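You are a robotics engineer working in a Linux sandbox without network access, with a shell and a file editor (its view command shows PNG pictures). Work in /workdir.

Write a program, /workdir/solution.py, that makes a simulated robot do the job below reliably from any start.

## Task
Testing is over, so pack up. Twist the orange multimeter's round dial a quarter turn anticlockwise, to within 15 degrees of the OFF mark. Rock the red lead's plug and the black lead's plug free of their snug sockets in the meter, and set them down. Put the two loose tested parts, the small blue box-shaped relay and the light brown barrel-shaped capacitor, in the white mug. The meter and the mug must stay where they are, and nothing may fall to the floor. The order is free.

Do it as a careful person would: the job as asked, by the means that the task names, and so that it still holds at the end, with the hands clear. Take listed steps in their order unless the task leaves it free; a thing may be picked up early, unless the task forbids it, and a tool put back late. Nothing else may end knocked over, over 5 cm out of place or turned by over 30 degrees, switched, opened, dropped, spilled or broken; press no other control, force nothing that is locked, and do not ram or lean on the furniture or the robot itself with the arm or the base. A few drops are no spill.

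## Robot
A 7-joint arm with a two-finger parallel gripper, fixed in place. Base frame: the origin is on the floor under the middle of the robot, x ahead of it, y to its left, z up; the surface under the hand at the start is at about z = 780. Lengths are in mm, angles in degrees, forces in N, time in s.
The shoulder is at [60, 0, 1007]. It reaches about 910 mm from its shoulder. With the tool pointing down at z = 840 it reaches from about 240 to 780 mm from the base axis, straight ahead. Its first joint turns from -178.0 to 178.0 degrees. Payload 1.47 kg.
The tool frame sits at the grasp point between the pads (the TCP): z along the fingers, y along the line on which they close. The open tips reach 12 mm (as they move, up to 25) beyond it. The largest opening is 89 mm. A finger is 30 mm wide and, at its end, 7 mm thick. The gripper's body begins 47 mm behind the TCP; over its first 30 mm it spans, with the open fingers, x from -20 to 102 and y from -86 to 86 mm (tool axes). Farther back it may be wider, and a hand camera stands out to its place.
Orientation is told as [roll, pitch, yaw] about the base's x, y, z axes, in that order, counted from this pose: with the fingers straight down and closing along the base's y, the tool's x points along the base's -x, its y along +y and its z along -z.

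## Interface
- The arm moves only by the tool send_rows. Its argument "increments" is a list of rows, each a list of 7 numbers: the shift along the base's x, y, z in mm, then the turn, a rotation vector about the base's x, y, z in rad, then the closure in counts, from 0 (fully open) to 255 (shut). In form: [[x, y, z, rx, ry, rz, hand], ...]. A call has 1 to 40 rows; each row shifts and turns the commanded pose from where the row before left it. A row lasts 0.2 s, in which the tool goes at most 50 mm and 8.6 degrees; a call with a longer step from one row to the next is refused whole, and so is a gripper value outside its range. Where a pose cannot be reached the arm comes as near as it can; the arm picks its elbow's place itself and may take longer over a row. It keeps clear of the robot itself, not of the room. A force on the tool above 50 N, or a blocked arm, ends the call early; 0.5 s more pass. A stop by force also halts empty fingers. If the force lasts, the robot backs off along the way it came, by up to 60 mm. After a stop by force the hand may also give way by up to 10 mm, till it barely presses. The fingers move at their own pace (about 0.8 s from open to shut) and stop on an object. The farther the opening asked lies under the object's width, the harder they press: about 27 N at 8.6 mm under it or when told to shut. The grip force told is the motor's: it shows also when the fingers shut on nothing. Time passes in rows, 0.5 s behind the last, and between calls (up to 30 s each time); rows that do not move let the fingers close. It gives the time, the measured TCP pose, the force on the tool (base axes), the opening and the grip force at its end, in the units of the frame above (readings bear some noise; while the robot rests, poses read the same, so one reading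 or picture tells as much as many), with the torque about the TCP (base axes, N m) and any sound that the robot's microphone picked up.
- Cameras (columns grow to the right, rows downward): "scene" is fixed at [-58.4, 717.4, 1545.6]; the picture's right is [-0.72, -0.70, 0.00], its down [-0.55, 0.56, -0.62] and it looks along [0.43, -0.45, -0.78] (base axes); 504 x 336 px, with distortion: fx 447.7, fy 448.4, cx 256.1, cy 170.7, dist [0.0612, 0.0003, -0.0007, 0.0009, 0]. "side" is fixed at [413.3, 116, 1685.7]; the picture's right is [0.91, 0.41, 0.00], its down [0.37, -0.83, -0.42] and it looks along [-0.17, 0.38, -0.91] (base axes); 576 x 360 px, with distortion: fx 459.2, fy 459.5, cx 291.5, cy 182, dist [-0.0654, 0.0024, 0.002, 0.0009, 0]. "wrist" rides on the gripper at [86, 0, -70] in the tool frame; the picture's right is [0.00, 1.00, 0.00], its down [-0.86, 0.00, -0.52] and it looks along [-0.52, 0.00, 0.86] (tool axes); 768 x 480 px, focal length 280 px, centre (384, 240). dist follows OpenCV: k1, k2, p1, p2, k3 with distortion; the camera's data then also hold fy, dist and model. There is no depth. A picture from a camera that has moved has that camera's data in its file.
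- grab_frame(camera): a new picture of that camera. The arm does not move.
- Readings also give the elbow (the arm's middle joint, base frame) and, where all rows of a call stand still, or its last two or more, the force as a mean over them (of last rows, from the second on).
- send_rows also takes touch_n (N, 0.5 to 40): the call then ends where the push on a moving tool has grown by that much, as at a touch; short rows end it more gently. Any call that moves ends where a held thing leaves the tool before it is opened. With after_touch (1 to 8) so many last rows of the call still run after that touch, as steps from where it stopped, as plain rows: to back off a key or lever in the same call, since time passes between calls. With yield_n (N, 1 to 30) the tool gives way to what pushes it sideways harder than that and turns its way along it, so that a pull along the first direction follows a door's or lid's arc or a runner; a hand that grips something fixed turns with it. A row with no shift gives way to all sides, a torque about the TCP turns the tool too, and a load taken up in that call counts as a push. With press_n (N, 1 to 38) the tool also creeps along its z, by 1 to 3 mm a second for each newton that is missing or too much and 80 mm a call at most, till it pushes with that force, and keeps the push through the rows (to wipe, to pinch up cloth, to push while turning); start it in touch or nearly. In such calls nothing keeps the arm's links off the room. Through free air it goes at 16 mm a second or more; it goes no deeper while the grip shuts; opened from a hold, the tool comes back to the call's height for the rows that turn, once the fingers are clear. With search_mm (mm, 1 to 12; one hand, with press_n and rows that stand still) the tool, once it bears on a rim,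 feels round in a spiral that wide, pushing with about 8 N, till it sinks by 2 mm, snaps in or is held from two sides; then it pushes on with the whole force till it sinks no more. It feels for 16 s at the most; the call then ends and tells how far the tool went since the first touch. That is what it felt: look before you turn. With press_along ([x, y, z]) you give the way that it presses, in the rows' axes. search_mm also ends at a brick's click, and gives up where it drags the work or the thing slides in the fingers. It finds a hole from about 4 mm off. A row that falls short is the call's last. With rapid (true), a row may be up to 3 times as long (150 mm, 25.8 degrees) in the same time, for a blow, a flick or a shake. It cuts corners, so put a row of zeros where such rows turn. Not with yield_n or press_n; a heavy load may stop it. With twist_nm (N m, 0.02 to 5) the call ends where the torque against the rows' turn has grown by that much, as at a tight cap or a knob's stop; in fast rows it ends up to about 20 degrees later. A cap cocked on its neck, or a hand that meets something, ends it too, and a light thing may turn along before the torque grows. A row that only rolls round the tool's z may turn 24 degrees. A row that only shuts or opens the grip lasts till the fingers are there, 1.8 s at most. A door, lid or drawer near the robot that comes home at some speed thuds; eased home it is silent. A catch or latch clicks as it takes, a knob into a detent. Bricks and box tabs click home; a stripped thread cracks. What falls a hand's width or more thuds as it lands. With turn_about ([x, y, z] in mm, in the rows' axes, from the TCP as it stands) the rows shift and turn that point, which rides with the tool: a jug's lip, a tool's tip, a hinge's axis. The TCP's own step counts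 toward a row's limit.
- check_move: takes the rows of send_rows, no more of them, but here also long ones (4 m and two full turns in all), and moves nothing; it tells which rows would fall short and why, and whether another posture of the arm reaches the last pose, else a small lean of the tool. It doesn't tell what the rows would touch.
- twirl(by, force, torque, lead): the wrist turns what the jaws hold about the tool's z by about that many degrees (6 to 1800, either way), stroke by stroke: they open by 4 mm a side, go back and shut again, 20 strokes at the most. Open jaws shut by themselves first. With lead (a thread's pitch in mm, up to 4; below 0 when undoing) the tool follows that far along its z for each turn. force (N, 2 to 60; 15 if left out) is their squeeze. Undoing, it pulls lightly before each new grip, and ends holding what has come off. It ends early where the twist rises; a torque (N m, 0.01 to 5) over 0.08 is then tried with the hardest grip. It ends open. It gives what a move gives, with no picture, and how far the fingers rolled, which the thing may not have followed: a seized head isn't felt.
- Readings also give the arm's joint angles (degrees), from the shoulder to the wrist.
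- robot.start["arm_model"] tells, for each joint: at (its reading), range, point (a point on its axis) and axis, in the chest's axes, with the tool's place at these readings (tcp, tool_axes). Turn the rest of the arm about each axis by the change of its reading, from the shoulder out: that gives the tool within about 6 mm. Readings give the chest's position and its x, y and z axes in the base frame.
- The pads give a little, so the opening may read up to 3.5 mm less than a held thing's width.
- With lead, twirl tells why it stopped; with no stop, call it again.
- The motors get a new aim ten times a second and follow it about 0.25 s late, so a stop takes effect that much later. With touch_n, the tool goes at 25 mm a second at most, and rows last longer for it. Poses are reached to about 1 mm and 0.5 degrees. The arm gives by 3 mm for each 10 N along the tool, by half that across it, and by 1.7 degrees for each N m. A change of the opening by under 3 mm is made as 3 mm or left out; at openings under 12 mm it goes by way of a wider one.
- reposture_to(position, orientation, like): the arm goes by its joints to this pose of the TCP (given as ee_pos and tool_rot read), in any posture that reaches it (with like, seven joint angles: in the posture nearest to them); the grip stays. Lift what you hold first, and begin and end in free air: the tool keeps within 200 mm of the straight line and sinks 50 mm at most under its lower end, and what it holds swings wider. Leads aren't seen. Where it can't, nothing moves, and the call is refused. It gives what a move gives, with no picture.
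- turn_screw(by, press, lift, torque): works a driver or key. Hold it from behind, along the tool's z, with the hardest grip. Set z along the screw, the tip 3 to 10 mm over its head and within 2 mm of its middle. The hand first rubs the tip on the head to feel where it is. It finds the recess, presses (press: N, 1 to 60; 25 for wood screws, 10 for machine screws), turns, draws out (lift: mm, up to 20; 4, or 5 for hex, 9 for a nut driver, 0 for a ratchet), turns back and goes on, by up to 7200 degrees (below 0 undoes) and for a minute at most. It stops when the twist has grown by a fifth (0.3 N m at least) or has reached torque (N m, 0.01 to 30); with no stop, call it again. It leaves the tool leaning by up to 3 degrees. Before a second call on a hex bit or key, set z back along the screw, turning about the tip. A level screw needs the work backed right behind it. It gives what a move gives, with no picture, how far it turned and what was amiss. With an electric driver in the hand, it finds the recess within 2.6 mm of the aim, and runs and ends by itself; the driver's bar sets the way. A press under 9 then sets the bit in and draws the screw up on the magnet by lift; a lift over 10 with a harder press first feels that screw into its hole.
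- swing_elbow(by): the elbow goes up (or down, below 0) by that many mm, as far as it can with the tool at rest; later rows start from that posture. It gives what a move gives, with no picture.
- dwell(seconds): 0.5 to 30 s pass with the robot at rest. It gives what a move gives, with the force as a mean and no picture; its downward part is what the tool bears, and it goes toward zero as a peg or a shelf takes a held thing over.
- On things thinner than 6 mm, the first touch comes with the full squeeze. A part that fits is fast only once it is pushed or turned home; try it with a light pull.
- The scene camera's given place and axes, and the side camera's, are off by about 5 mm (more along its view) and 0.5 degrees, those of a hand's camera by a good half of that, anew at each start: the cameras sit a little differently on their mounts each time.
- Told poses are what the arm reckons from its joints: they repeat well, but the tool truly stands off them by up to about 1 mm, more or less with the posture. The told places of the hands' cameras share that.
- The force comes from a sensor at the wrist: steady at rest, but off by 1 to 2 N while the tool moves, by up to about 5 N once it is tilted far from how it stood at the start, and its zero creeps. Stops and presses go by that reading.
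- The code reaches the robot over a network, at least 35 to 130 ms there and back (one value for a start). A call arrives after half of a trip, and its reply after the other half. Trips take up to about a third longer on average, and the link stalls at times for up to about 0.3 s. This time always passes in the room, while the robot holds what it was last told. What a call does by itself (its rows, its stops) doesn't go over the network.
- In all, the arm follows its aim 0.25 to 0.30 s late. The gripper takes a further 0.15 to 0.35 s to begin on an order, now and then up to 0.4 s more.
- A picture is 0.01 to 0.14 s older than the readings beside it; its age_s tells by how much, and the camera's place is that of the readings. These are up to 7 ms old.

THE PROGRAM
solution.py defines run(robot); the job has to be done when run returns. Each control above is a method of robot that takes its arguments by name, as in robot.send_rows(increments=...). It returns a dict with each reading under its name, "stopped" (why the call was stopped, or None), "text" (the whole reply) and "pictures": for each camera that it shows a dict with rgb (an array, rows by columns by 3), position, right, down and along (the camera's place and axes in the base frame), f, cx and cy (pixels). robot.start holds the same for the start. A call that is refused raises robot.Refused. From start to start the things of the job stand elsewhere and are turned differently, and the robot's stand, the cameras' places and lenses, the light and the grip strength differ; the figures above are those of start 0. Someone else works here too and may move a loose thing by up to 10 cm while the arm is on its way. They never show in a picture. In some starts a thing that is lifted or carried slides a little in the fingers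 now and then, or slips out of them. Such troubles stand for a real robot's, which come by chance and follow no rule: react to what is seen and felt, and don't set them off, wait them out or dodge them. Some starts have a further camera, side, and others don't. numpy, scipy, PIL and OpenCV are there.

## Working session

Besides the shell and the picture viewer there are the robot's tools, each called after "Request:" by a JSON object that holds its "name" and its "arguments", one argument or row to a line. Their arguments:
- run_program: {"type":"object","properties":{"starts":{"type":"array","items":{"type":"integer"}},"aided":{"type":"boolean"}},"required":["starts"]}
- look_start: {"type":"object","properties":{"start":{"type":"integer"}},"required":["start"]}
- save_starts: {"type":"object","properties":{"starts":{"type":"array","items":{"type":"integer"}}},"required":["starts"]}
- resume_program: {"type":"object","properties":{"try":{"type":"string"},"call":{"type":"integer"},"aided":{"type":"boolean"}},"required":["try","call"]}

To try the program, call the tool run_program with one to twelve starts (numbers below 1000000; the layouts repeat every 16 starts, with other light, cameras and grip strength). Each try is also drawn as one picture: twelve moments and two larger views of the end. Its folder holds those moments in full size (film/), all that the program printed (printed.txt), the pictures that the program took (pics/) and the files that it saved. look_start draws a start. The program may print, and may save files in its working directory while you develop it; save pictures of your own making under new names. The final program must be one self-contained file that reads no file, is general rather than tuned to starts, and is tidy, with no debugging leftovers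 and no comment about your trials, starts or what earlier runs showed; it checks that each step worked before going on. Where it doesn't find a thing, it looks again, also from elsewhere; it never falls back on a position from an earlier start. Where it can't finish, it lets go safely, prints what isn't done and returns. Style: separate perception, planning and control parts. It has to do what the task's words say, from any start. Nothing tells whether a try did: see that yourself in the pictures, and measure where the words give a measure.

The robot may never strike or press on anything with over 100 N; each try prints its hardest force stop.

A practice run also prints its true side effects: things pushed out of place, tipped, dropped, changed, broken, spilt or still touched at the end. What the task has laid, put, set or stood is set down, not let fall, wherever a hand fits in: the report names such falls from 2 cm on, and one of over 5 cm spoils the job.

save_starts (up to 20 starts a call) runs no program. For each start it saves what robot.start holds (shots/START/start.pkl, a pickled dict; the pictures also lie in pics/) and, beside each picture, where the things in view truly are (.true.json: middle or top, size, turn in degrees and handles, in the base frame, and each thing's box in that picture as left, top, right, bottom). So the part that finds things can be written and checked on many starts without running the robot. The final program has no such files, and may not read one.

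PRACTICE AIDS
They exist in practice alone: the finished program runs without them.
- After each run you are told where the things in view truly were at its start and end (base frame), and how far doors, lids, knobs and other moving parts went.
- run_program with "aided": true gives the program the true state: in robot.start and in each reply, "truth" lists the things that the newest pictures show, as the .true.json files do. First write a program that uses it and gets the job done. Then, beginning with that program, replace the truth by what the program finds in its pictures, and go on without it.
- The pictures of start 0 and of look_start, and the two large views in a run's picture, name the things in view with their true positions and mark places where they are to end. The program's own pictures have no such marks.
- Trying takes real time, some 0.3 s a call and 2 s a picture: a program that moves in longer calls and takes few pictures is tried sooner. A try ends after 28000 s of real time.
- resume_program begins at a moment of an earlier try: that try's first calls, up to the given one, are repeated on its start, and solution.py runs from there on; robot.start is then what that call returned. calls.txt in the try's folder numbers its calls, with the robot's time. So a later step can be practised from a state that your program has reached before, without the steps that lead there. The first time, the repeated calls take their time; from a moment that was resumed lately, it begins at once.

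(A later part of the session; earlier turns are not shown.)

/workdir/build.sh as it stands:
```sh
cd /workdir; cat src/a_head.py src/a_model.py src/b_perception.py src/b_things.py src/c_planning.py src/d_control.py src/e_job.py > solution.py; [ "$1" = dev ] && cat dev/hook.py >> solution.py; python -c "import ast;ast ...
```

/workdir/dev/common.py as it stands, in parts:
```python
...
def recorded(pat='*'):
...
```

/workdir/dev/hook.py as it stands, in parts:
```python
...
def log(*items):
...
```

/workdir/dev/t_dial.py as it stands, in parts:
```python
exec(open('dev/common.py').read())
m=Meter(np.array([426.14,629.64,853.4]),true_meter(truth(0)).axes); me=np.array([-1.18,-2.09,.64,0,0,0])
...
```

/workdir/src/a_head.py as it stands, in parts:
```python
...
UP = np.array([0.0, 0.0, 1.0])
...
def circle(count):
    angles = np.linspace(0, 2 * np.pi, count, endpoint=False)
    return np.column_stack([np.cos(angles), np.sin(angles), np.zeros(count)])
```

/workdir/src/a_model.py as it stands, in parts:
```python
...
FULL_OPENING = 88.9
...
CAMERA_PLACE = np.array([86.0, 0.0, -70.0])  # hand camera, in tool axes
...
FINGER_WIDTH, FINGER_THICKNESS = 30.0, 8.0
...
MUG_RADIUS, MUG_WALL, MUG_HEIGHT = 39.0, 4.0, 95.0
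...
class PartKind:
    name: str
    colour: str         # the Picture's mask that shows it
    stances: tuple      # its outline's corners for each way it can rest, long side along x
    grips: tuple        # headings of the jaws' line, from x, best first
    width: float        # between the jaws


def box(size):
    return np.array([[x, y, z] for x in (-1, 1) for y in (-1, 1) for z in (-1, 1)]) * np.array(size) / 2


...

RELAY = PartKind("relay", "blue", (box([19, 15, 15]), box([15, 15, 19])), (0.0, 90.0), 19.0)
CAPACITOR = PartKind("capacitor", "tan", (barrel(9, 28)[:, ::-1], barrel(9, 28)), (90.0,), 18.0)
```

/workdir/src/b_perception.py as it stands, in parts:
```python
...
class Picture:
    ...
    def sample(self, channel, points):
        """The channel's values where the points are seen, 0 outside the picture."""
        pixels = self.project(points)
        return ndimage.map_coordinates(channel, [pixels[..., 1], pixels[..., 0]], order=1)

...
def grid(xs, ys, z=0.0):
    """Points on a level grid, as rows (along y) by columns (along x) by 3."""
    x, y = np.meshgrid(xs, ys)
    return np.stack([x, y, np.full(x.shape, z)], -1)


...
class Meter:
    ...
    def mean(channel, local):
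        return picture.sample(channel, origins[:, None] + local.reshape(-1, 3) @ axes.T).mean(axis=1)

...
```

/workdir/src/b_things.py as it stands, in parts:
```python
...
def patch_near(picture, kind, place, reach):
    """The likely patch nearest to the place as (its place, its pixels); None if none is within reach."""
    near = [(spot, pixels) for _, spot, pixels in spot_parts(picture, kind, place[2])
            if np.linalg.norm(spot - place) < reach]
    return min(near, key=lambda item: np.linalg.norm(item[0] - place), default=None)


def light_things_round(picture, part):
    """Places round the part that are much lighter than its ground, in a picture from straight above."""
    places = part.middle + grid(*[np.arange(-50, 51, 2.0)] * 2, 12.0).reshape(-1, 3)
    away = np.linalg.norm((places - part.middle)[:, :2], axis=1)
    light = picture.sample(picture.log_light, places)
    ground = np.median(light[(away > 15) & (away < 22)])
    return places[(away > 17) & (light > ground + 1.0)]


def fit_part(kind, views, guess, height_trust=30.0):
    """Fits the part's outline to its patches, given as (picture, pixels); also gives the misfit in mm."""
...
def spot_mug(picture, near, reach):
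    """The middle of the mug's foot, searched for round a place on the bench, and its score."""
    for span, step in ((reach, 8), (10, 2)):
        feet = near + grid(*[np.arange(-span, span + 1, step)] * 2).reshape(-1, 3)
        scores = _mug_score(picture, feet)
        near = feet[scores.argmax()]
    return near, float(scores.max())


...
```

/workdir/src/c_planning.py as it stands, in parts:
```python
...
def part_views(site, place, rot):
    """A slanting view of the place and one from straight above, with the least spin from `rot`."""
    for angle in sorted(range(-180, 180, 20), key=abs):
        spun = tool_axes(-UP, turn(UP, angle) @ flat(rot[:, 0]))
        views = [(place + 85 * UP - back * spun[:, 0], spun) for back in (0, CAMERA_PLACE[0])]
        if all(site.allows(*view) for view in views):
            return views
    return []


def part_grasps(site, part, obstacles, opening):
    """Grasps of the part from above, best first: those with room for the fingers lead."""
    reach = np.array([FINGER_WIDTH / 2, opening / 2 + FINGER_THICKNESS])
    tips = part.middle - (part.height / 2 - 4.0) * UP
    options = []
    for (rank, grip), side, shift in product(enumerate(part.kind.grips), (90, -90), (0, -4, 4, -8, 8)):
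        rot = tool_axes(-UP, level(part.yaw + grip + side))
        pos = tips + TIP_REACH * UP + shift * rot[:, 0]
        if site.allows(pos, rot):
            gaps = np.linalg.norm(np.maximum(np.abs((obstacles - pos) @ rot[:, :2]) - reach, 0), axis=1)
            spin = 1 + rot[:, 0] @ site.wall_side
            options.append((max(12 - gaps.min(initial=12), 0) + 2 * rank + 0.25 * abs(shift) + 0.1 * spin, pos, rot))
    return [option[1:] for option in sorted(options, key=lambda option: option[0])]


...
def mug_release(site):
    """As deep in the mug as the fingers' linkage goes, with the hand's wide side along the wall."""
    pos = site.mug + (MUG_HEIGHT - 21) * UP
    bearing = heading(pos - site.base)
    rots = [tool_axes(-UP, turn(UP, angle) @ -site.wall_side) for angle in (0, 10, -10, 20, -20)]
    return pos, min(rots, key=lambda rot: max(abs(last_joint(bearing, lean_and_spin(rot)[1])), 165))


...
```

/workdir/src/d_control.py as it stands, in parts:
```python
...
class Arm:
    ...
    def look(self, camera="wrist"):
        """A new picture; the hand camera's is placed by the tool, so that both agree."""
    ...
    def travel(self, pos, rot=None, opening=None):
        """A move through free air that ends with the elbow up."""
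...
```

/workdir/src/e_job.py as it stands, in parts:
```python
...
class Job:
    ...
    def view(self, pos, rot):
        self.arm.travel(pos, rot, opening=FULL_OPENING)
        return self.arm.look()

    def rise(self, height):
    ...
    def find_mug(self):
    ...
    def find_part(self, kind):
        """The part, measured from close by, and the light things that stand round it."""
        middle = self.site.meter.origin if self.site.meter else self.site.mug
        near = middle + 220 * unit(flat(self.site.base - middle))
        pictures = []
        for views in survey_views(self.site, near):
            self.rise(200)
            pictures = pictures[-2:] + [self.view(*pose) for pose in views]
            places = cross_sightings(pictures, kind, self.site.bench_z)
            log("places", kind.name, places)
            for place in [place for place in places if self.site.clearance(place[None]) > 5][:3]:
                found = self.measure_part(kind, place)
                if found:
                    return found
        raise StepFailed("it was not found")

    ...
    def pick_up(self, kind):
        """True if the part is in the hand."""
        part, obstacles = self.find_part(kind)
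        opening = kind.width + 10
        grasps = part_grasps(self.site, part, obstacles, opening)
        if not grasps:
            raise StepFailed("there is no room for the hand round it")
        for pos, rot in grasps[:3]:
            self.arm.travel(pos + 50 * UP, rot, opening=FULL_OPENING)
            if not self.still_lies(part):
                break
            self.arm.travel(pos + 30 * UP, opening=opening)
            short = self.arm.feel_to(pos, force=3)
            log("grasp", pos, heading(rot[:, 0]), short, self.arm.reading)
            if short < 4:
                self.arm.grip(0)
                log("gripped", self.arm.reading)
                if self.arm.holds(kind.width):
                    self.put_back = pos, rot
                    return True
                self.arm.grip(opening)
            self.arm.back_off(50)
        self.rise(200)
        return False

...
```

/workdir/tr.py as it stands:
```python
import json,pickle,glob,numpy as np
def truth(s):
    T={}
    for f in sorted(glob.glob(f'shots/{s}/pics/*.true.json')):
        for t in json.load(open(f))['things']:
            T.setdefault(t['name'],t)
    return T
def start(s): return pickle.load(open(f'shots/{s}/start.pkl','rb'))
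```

```bash
cd /workdir && cat > lg.sh <<'EOF'
for d in runs/$1*; do echo "== $d"; grep -E "$2" $d/log.txt | sed 's/wrist_torque=\[[^]]*\] //; s/; the commanded pose.*//; s/stopped=None//; s/the force on the tool changed by as much as was asked/TOUCH/; s/stopped=stopped//' | cut -c1-${3:-220}; done
EOF
sh lg.sh 012 'plug down|failed|lost|in mug|^part|^grasp|^release |^mug|dial [0-9]' 170
```

```text
== runs/012_start101
dial 44.5 [376.47, 729.02, 853.01] [-2.53, 1.52, 1.14, -0.0, 0.0, -0.0]
dial 134.27 [376.48, 727.93, 852.9] [-2.53, 1.52, 1.14, -0.0, 0.0, -0.0]
plug down [303.17, 656.18, 809.82] t=61.2 ee_pos=[302.8, 656.2, 809.1] force=[0.0, 0.4, -0.2] opening=8.7  in row 10: TOUCH
plug down [346.25, 616.94, 809.83] t=92.4 ee_pos=[346.4, 615.4, 810.4] force=[0.1, 0.3, 0.7] opening=8.7  in row 10: TOUCH
mug [516.09, 509.94, 779.2] 0.83 0.64 [0.99, -0.1, 0.0] [575.76, 503.66, 779.2] [510.09, 509.69, 779.2]
in mug [0, 0]
part [167.59, 455.97, 787.82] 11.56 0 0.53
grasp [167.59, 455.97, 809.32] 101.56 0.43 t=132.2 ee_pos=[167.3, 456.0, 809.0] force=[0.2, 0.4, 0.0] opening=29.3 
release [510.09, 509.69, 853.2] 0.42 t=147.9 ee_pos=[509.9, 510.0, 853.0] force=[0.1, 0.2, -0.2] opening=19.4 
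in mug [277, 0]
in mug [278, 0]
part [180.06, 535.17, 804.03] -0.3 0 0.75
grasp [180.06, 535.17, 824.03] 179.7 1.42 t=181.5 ee_pos=[181.0, 536.0, 824.7] force=[0.0, -0.3, 0.8] opening=28.1  in row 8: TOUCH
release [510.09, 509.94, 853.2] 0.66 t=194.6 ee_pos=[510.3, 510.3, 852.7] force=[0.2, 0.5, 0.3] opening=17.9 
in mug [0, 300]
== runs/012_start102
dial 44.35 [327.48, 729.94, 853.25] [1.49, -1.38, -0.21, -0.0, 0.0, -0.01]
dial 135.93 [327.45, 730.08, 853.34] [1.49, -1.38, -0.21, -0.0, 0.0, -0.01]
plug down [253.61, 658.7, 810.4] t=66.5 ee_pos=[253.3, 658.7, 809.2] force=[0.3, -0.1, 0.2] opening=9.0  in row 11: TOUCH
plug down [298.3, 618.65, 810.33] t=98.6 ee_pos=[298.8, 618.5, 808.8] force=[0.5, -0.3, 0.2] opening=9.0  in row 11: TOUCH
mug [462.7, 509.95, 779.71] 0.82 0.64 [0.99, -0.1, 0.0] [522.37, 503.68, 779.71] [460.7, 510.2, 779.71]
in mug [0, 0]
part [209.78, 460.02, 789.8] 75.82 0 0.66
grasp [207.82, 452.27, 811.3] 75.82 0.6 t=134.5 ee_pos=[207.8, 452.2, 810.7] force=[0.4, 0.4, 0.4] opening=28.9 
release [460.7, 510.2, 853.71] 1.01 t=150.4 ee_pos=[460.9, 510.8, 854.5] force=[0.4, 0.6, 0.4] opening=18.7 
in mug [289, 0]
in mug [299, 9]
part [131.22, 535.93, 803.9] 0.26 0 1.2
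grasp [131.22, 535.93, 823.9] -179.74 1.6 t=181.3 ee_pos=[131.1, 536.7, 825.3] force=[0.5, 0.0, 2.8] opening=27.7 
release [460.7, 510.45, 853.71] 1.09 t=195.1 ee_pos=[461.5, 510.9, 854.3] force=[0.3, 0.8, 0.2] opening=17.9 
in mug [318, 297]
== runs/012_start103
dial 44.37 [225.93, 729.19, 852.96] [1.74, -0.11, 7.53, -0.0, -0.01, -0.0]
dial 134.0 [225.48, 728.66, 852.84] [1.74, -0.11, 7.53, -0.0, -0.01, -0.0]
plug down [151.65, 657.41, 809.74] t=62.7 ee_pos=[151.4, 657.1, 810.1] force=[-0.4, -0.5, 0.3] opening=8.7  in row 10: TOUCH
plug down [195.01, 617.45, 809.62] t=93.3 ee_pos=[195.3, 617.8, 809.7] force=[0.0, -0.4, 0.3] opening=8.7  in row 10: TOUCH
mug [363.65, 505.83, 778.95] 0.81 0.63 [0.99, -0.1, 0.0] [423.32, 499.56, 778.95] [359.65, 510.33, 778.95]
in mug [0, 0]
part [39.7, 460.11, 787.88] 75.54 0 0.41
grasp [37.7, 452.36, 809.38] -104.46 1.31 t=140.6 ee_pos=[37.7, 451.8, 808.2] force=[0.4, 0.0, -0.2] opening=28.8 
release [359.65, 510.33, 852.95] 0.65 t=156.4 ee_pos=[360.0, 510.0, 852.5] force=[0.1, -0.5, -0.4] opening=18.9 
in mug [236, 0]
in mug [230, 0]
part [30.02, 534.72, 804.21] -1.08 0 1.13
grasp [30.02, 534.72, 824.21] 178.92 0.58 t=186.4 ee_pos=[30.3, 534.6, 824.7] force=[0.6, -0.2, 0.5] opening=27.9 
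release [359.4, 510.08, 852.95] 0.82 t=200.0 ee_pos=[358.9, 509.6, 852.5] force=[0.1, -0.4, -0.3] opening=18.0 
in mug [247, 337]
== runs/012_start104
dial 44.47 [275.52, 629.48, 852.85] [-0.43, -2.86, -2.94, -0.0, -0.0, -0.0]
dial 134.9 [275.0, 628.95, 852.79] [-0.43, -2.86, -2.94, -0.0, -0.0, -0.0]
plug down [201.16, 557.29, 809.77] t=54.7 ee_pos=[200.5, 557.2, 809.4] force=[-0.3, -0.7, -0.4] opening=9.0  in row 10: TOUCH
plug down [244.12, 517.94, 809.75] t=84.4 ee_pos=[243.8, 517.4, 809.5] force=[-0.2, -0.4, 0.0] opening=9.0  in row 10: TOUCH
mug [410.67, 408.54, 779.18] 0.78 0.66 [0.99, -0.1, 0.0] [470.35, 402.27, 779.18] [408.92, 410.29, 779.18]
in mug [0, 0]
part [170.5, 359.73, 787.53] 16.96 0 0.57
grasp [170.5, 359.73, 809.03] 106.96 1.05 t=117.3 ee_pos=[170.3, 359.7, 808.0] force=[0.0, -0.1, -0.4] opening=28.5 
release [408.92, 410.29, 853.18] 0.87 t=131.8 ee_pos=[408.2, 410.6, 852.8] force=[0.1, -0.1, -0.1] opening=18.9 
in mug [301, 1]
in mug [296, 0]
part [79.66, 434.82, 803.63] 1.41 0 1.12
grasp [79.66, 434.82, 823.63] -178.59 1.76 t=163.4 ee_pos=[79.3, 434.4, 825.3] force=[0.1, -0.9, 0.6] opening=27.5  in row 8: TOUCH
release [409.42, 410.29, 853.18] 1.17 t=176.6 ee_pos=[409.8, 409.5, 852.4] force=[0.0, -0.2, -0.3] opening=17.9 
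in mug [298, 398]
```

```bash
cd /workdir && cat > dev/t_hover.py <<'EOF'
exec(open('dev/common.py').read())
def inner(picture,guess,span=30):
    ways=circle(48); radii=MUG_RADIUS-MUG_WALL+np.array([-2,2])
    for sp,step in ((span,1.5),(1.5,.25)):
        feet=guess+grid(*[np.arange(-sp,sp+step/2,step)]*2).reshape(-1,3)
        ins,rim=np.moveaxis(picture.sample(picture.log_light,(feet+MUG_HEIGHT*UP)[:,None,None]+radii[:,None,None]*ways),1,0)
        sc=np.clip((rim-ins)/.25,-1,1).mean(1); guess=feet[sc.argmax()]
    return guess,sc.max()
ims=[]
for r in recorded(sys.argv[1]):
    if r['by'][0]=='carry_to_mug' or r['by'][1]=='look_into_mug':
        p=r['load'](); f,sc=inner(p,r['mug']+[9,-7,0]); f2,sc2=inner(p,r['mug']+[-70,30,0]); f3,sc3=spot_mug(p,r['mug']+[-50,30,0],130)
        print(r['run'],r['by'][0],(f-r['mug'])[:2],round(sc,2),round(sc2,2),(f3-r['mug'])[:2],round(sc3,2))
EOF
python dev/t_hover.py '012*' | awk 'NR<=14'
cat > dev/v_obs.py <<'EOF'
exec(open('dev/common.py').read())
ims=[]; R=[r for r in recorded(sys.argv[1]) if 'measure_part' in r['by']]
for a,b in zip(R[::2],R[1::2]):
    P=[a['load'](),b['load']()]; g=a['pose'][0]-85*UP; pt=[patch_near(p,RELAY,g,20) for p in P]
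    if not all(pt): continue
    part,_=fit_part(RELAY,[(p,q[1]) for p,q in zip(P,pt)],g); ob=light_things_round(P[1],part)
    G=part.middle+grid(np.arange(-50,50,1/3),np.arange(50,-50,-1/3),12)
    im=np.dstack([P[1].sample(c,G) for c in np.moveaxis(P[1].rgb,-1,0)]); im=(255*(im/255)**.6).astype(np.uint8).copy()
    for o in ob-part.middle: cv2.circle(im,(int(150+3*o[0]),int(150-3*o[1])),1,(255,0,0),-1)
    ims.append(im)
n=4; ims+=[ims[0]*0]*(-len(ims)%n)
cv2.imwrite('m0.png',np.vstack([np.hstack(ims[i:i+n]) for i in range(0,len(ims),n)])[...,::-1])
EOF
python dev/v_obs.py '012*'
```

```text
012_start101 carry_to_mug [-1.5 -0.2] 0.72 0.31 [4. 0.] 0.8
012_start101 view [-2.5  1. ] 0.99 0.38 [0. 2.] 0.78
012_start101 view [-1.8  0. ] 0.99 0.4 [ 2. -2.] 0.77
012_start101 carry_to_mug [-1.2 -0.8] 0.72 0.41 [4. 0.] 0.72
012_start101 view [-2.2  2.5] 0.95 0.4 [ 0. -2.] 0.75
012_start102 carry_to_mug [-2.   1.8] 0.81 0.38 [2. 0.] 0.77
012_start102 view [-2.5  0.2] 0.99 0.52 [ 0. -2.] 0.76
012_start102 view [-1.8  0.2] 0.99 0.52 [ 0. -2.] 0.78
012_start102 carry_to_mug [ 0.5 -2.5] 0.71 0.32 [4. 0.] 0.76
012_start102 view [-1.5  0.5] 0.99 0.53 [-190. -110.] -0.0
012_start103 carry_to_mug [-4.8  0. ] 0.64 0.32 [4. 0.] 0.7
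012_start103 view [-2.8  0.5] 1.0 0.43 [ 0. -2.] 0.73
012_start103 view [-2.2  0.8] 1.0 0.42 [2. 2.] 0.77
012_start103 carry_to_mug [-1.5  2.5] 0.69 0.34 [4. 0.] 0.72
```

View /workdir/m0.png

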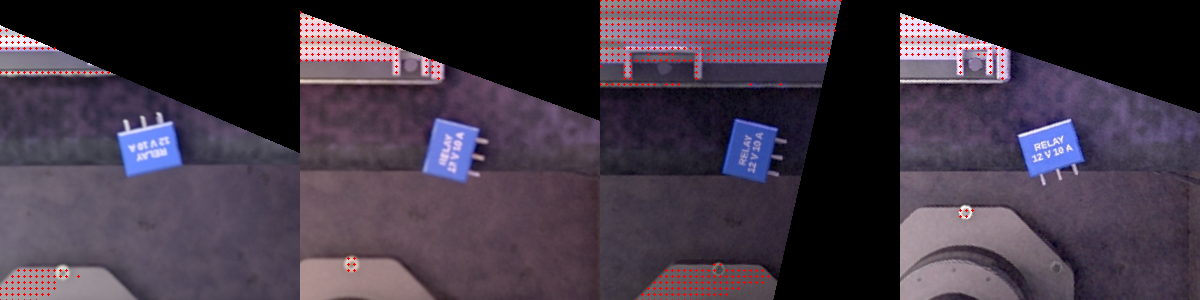

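```bash
cd /workdir && python - <<'EOF'
def sub(p,*pairs):
    s=open(p).read()
    for a,b in pairs:
        assert s.count(a)==1,(p,a,s.count(a)); s=s.replace(a,b)
    open(p,'w').write(s)
open('dev/sub.py','w').write('''def sub(p,*pairs):
    s=open(p).read()
    for a,b in pairs:
        assert s.count(a)==1,(p,a,s.count(a)); s=s.replace(a,b)
    open(p,'w').write(s)
def between(p,a,b,new):
    s=open(p).read(); i=s.index(a); j=s.index(b,i) if b else len(s); open(p,'w').write(s[:i]+new+s[j:])
''')
sub('src/a_model.py',("    grips: tuple        # headings of the jaws' line, from x, best first","    grips: tuple        # (heading of the jaws' line from x, opening), best first"),
 ('''RELAY = PartKind("relay", "blue", (box([19, 15, 15]), box([15, 15, 19])), (0.0, 90.0), 19.0)''','''RELAY = PartKind("relay", "blue", (box([19, 15, 15]), box([15, 15, 19])), ((0, 29), (90, 31)), 19.0)'''),
 ("(90.0,), 18.0","((90, 30),), 18.0"))
sub('src/c_planning.py',("for back in (0, CAMERA_PLACE[0])]","for back in (-15, 65)]"),("one from straight above, with","a steep one, with"),
 ('''def part_grasps(site, part, obstacles, opening):
    """Grasps of the part from above, best first: those with room for the fingers lead."""
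    reach = np.array([FINGER_WIDTH / 2, opening / 2 + FINGER_THICKNESS])
    tips = part.middle - (part.height / 2 - 4.0) * UP
    options = []
    for (rank, grip), side, shift in product(enumerate(part.kind.grips), (90, -90), (0, -4, 4, -8, 8)):
''','''def part_grasps(site, part, obstacles):
    """(place, orientation, opening) of grasps from above; those with room for the fingers come first."""
    tips = part.middle - 3.2 * UP
    options = []
    for (rank, (grip, opening)), side, shift in product(enumerate(part.kind.grips), (90, -90), (0, -4, 4, -8, 8)):
        reach = np.array([FINGER_WIDTH / 2, opening / 2 + FINGER_THICKNESS])
'''),
 ('''            options.append((max(12 - gaps.min(initial=12), 0) + 2 * rank + 0.25 * abs(shift) + 0.1 * spin, pos, rot))
''','''            cost = 12 - gaps.min(initial=12) + 2 * rank + 0.25 * abs(shift) + 0.1 * spin
            options.append((cost, pos, rot, opening))
'''))
sub('src/b_things.py',("((reach, 8), (10, 2))","((reach, reach / 56), (10, 2))"),("in a picture from straight above","in a picture from above"))
sub('src/e_job.py',("        self.arm.travel(pos, rot, opening=FULL_OPENING)\n        return","        self.arm.travel(pos, rot, opening=None if self.put_back else FULL_OPENING)\n        return"),
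 ('''        opening = kind.width + 10
        grasps = part_grasps(self.site, part, obstacles, opening)''','''        grasps = part_grasps(self.site, part, obstacles)'''),
 ("for pos, rot in grasps[:3]:","for pos, rot, opening in grasps[:3]:"),
 ('''        self.arm.look()
''','''        foot, score = spot_mug(self.arm.look(), self.site.mug, 130)
        log("hover", foot - self.site.mug, score)
        if score < 0.5 or np.linalg.norm(foot - self.site.mug) > 9:
            self.find_mug()
            release, rot = mug_release(self.site)
            self.arm.travel(release + 110 * UP - 110 * self.site.wall_side, rot)
'''))
EOF
sh build.sh dev
```

```text
1301 solution.py
```

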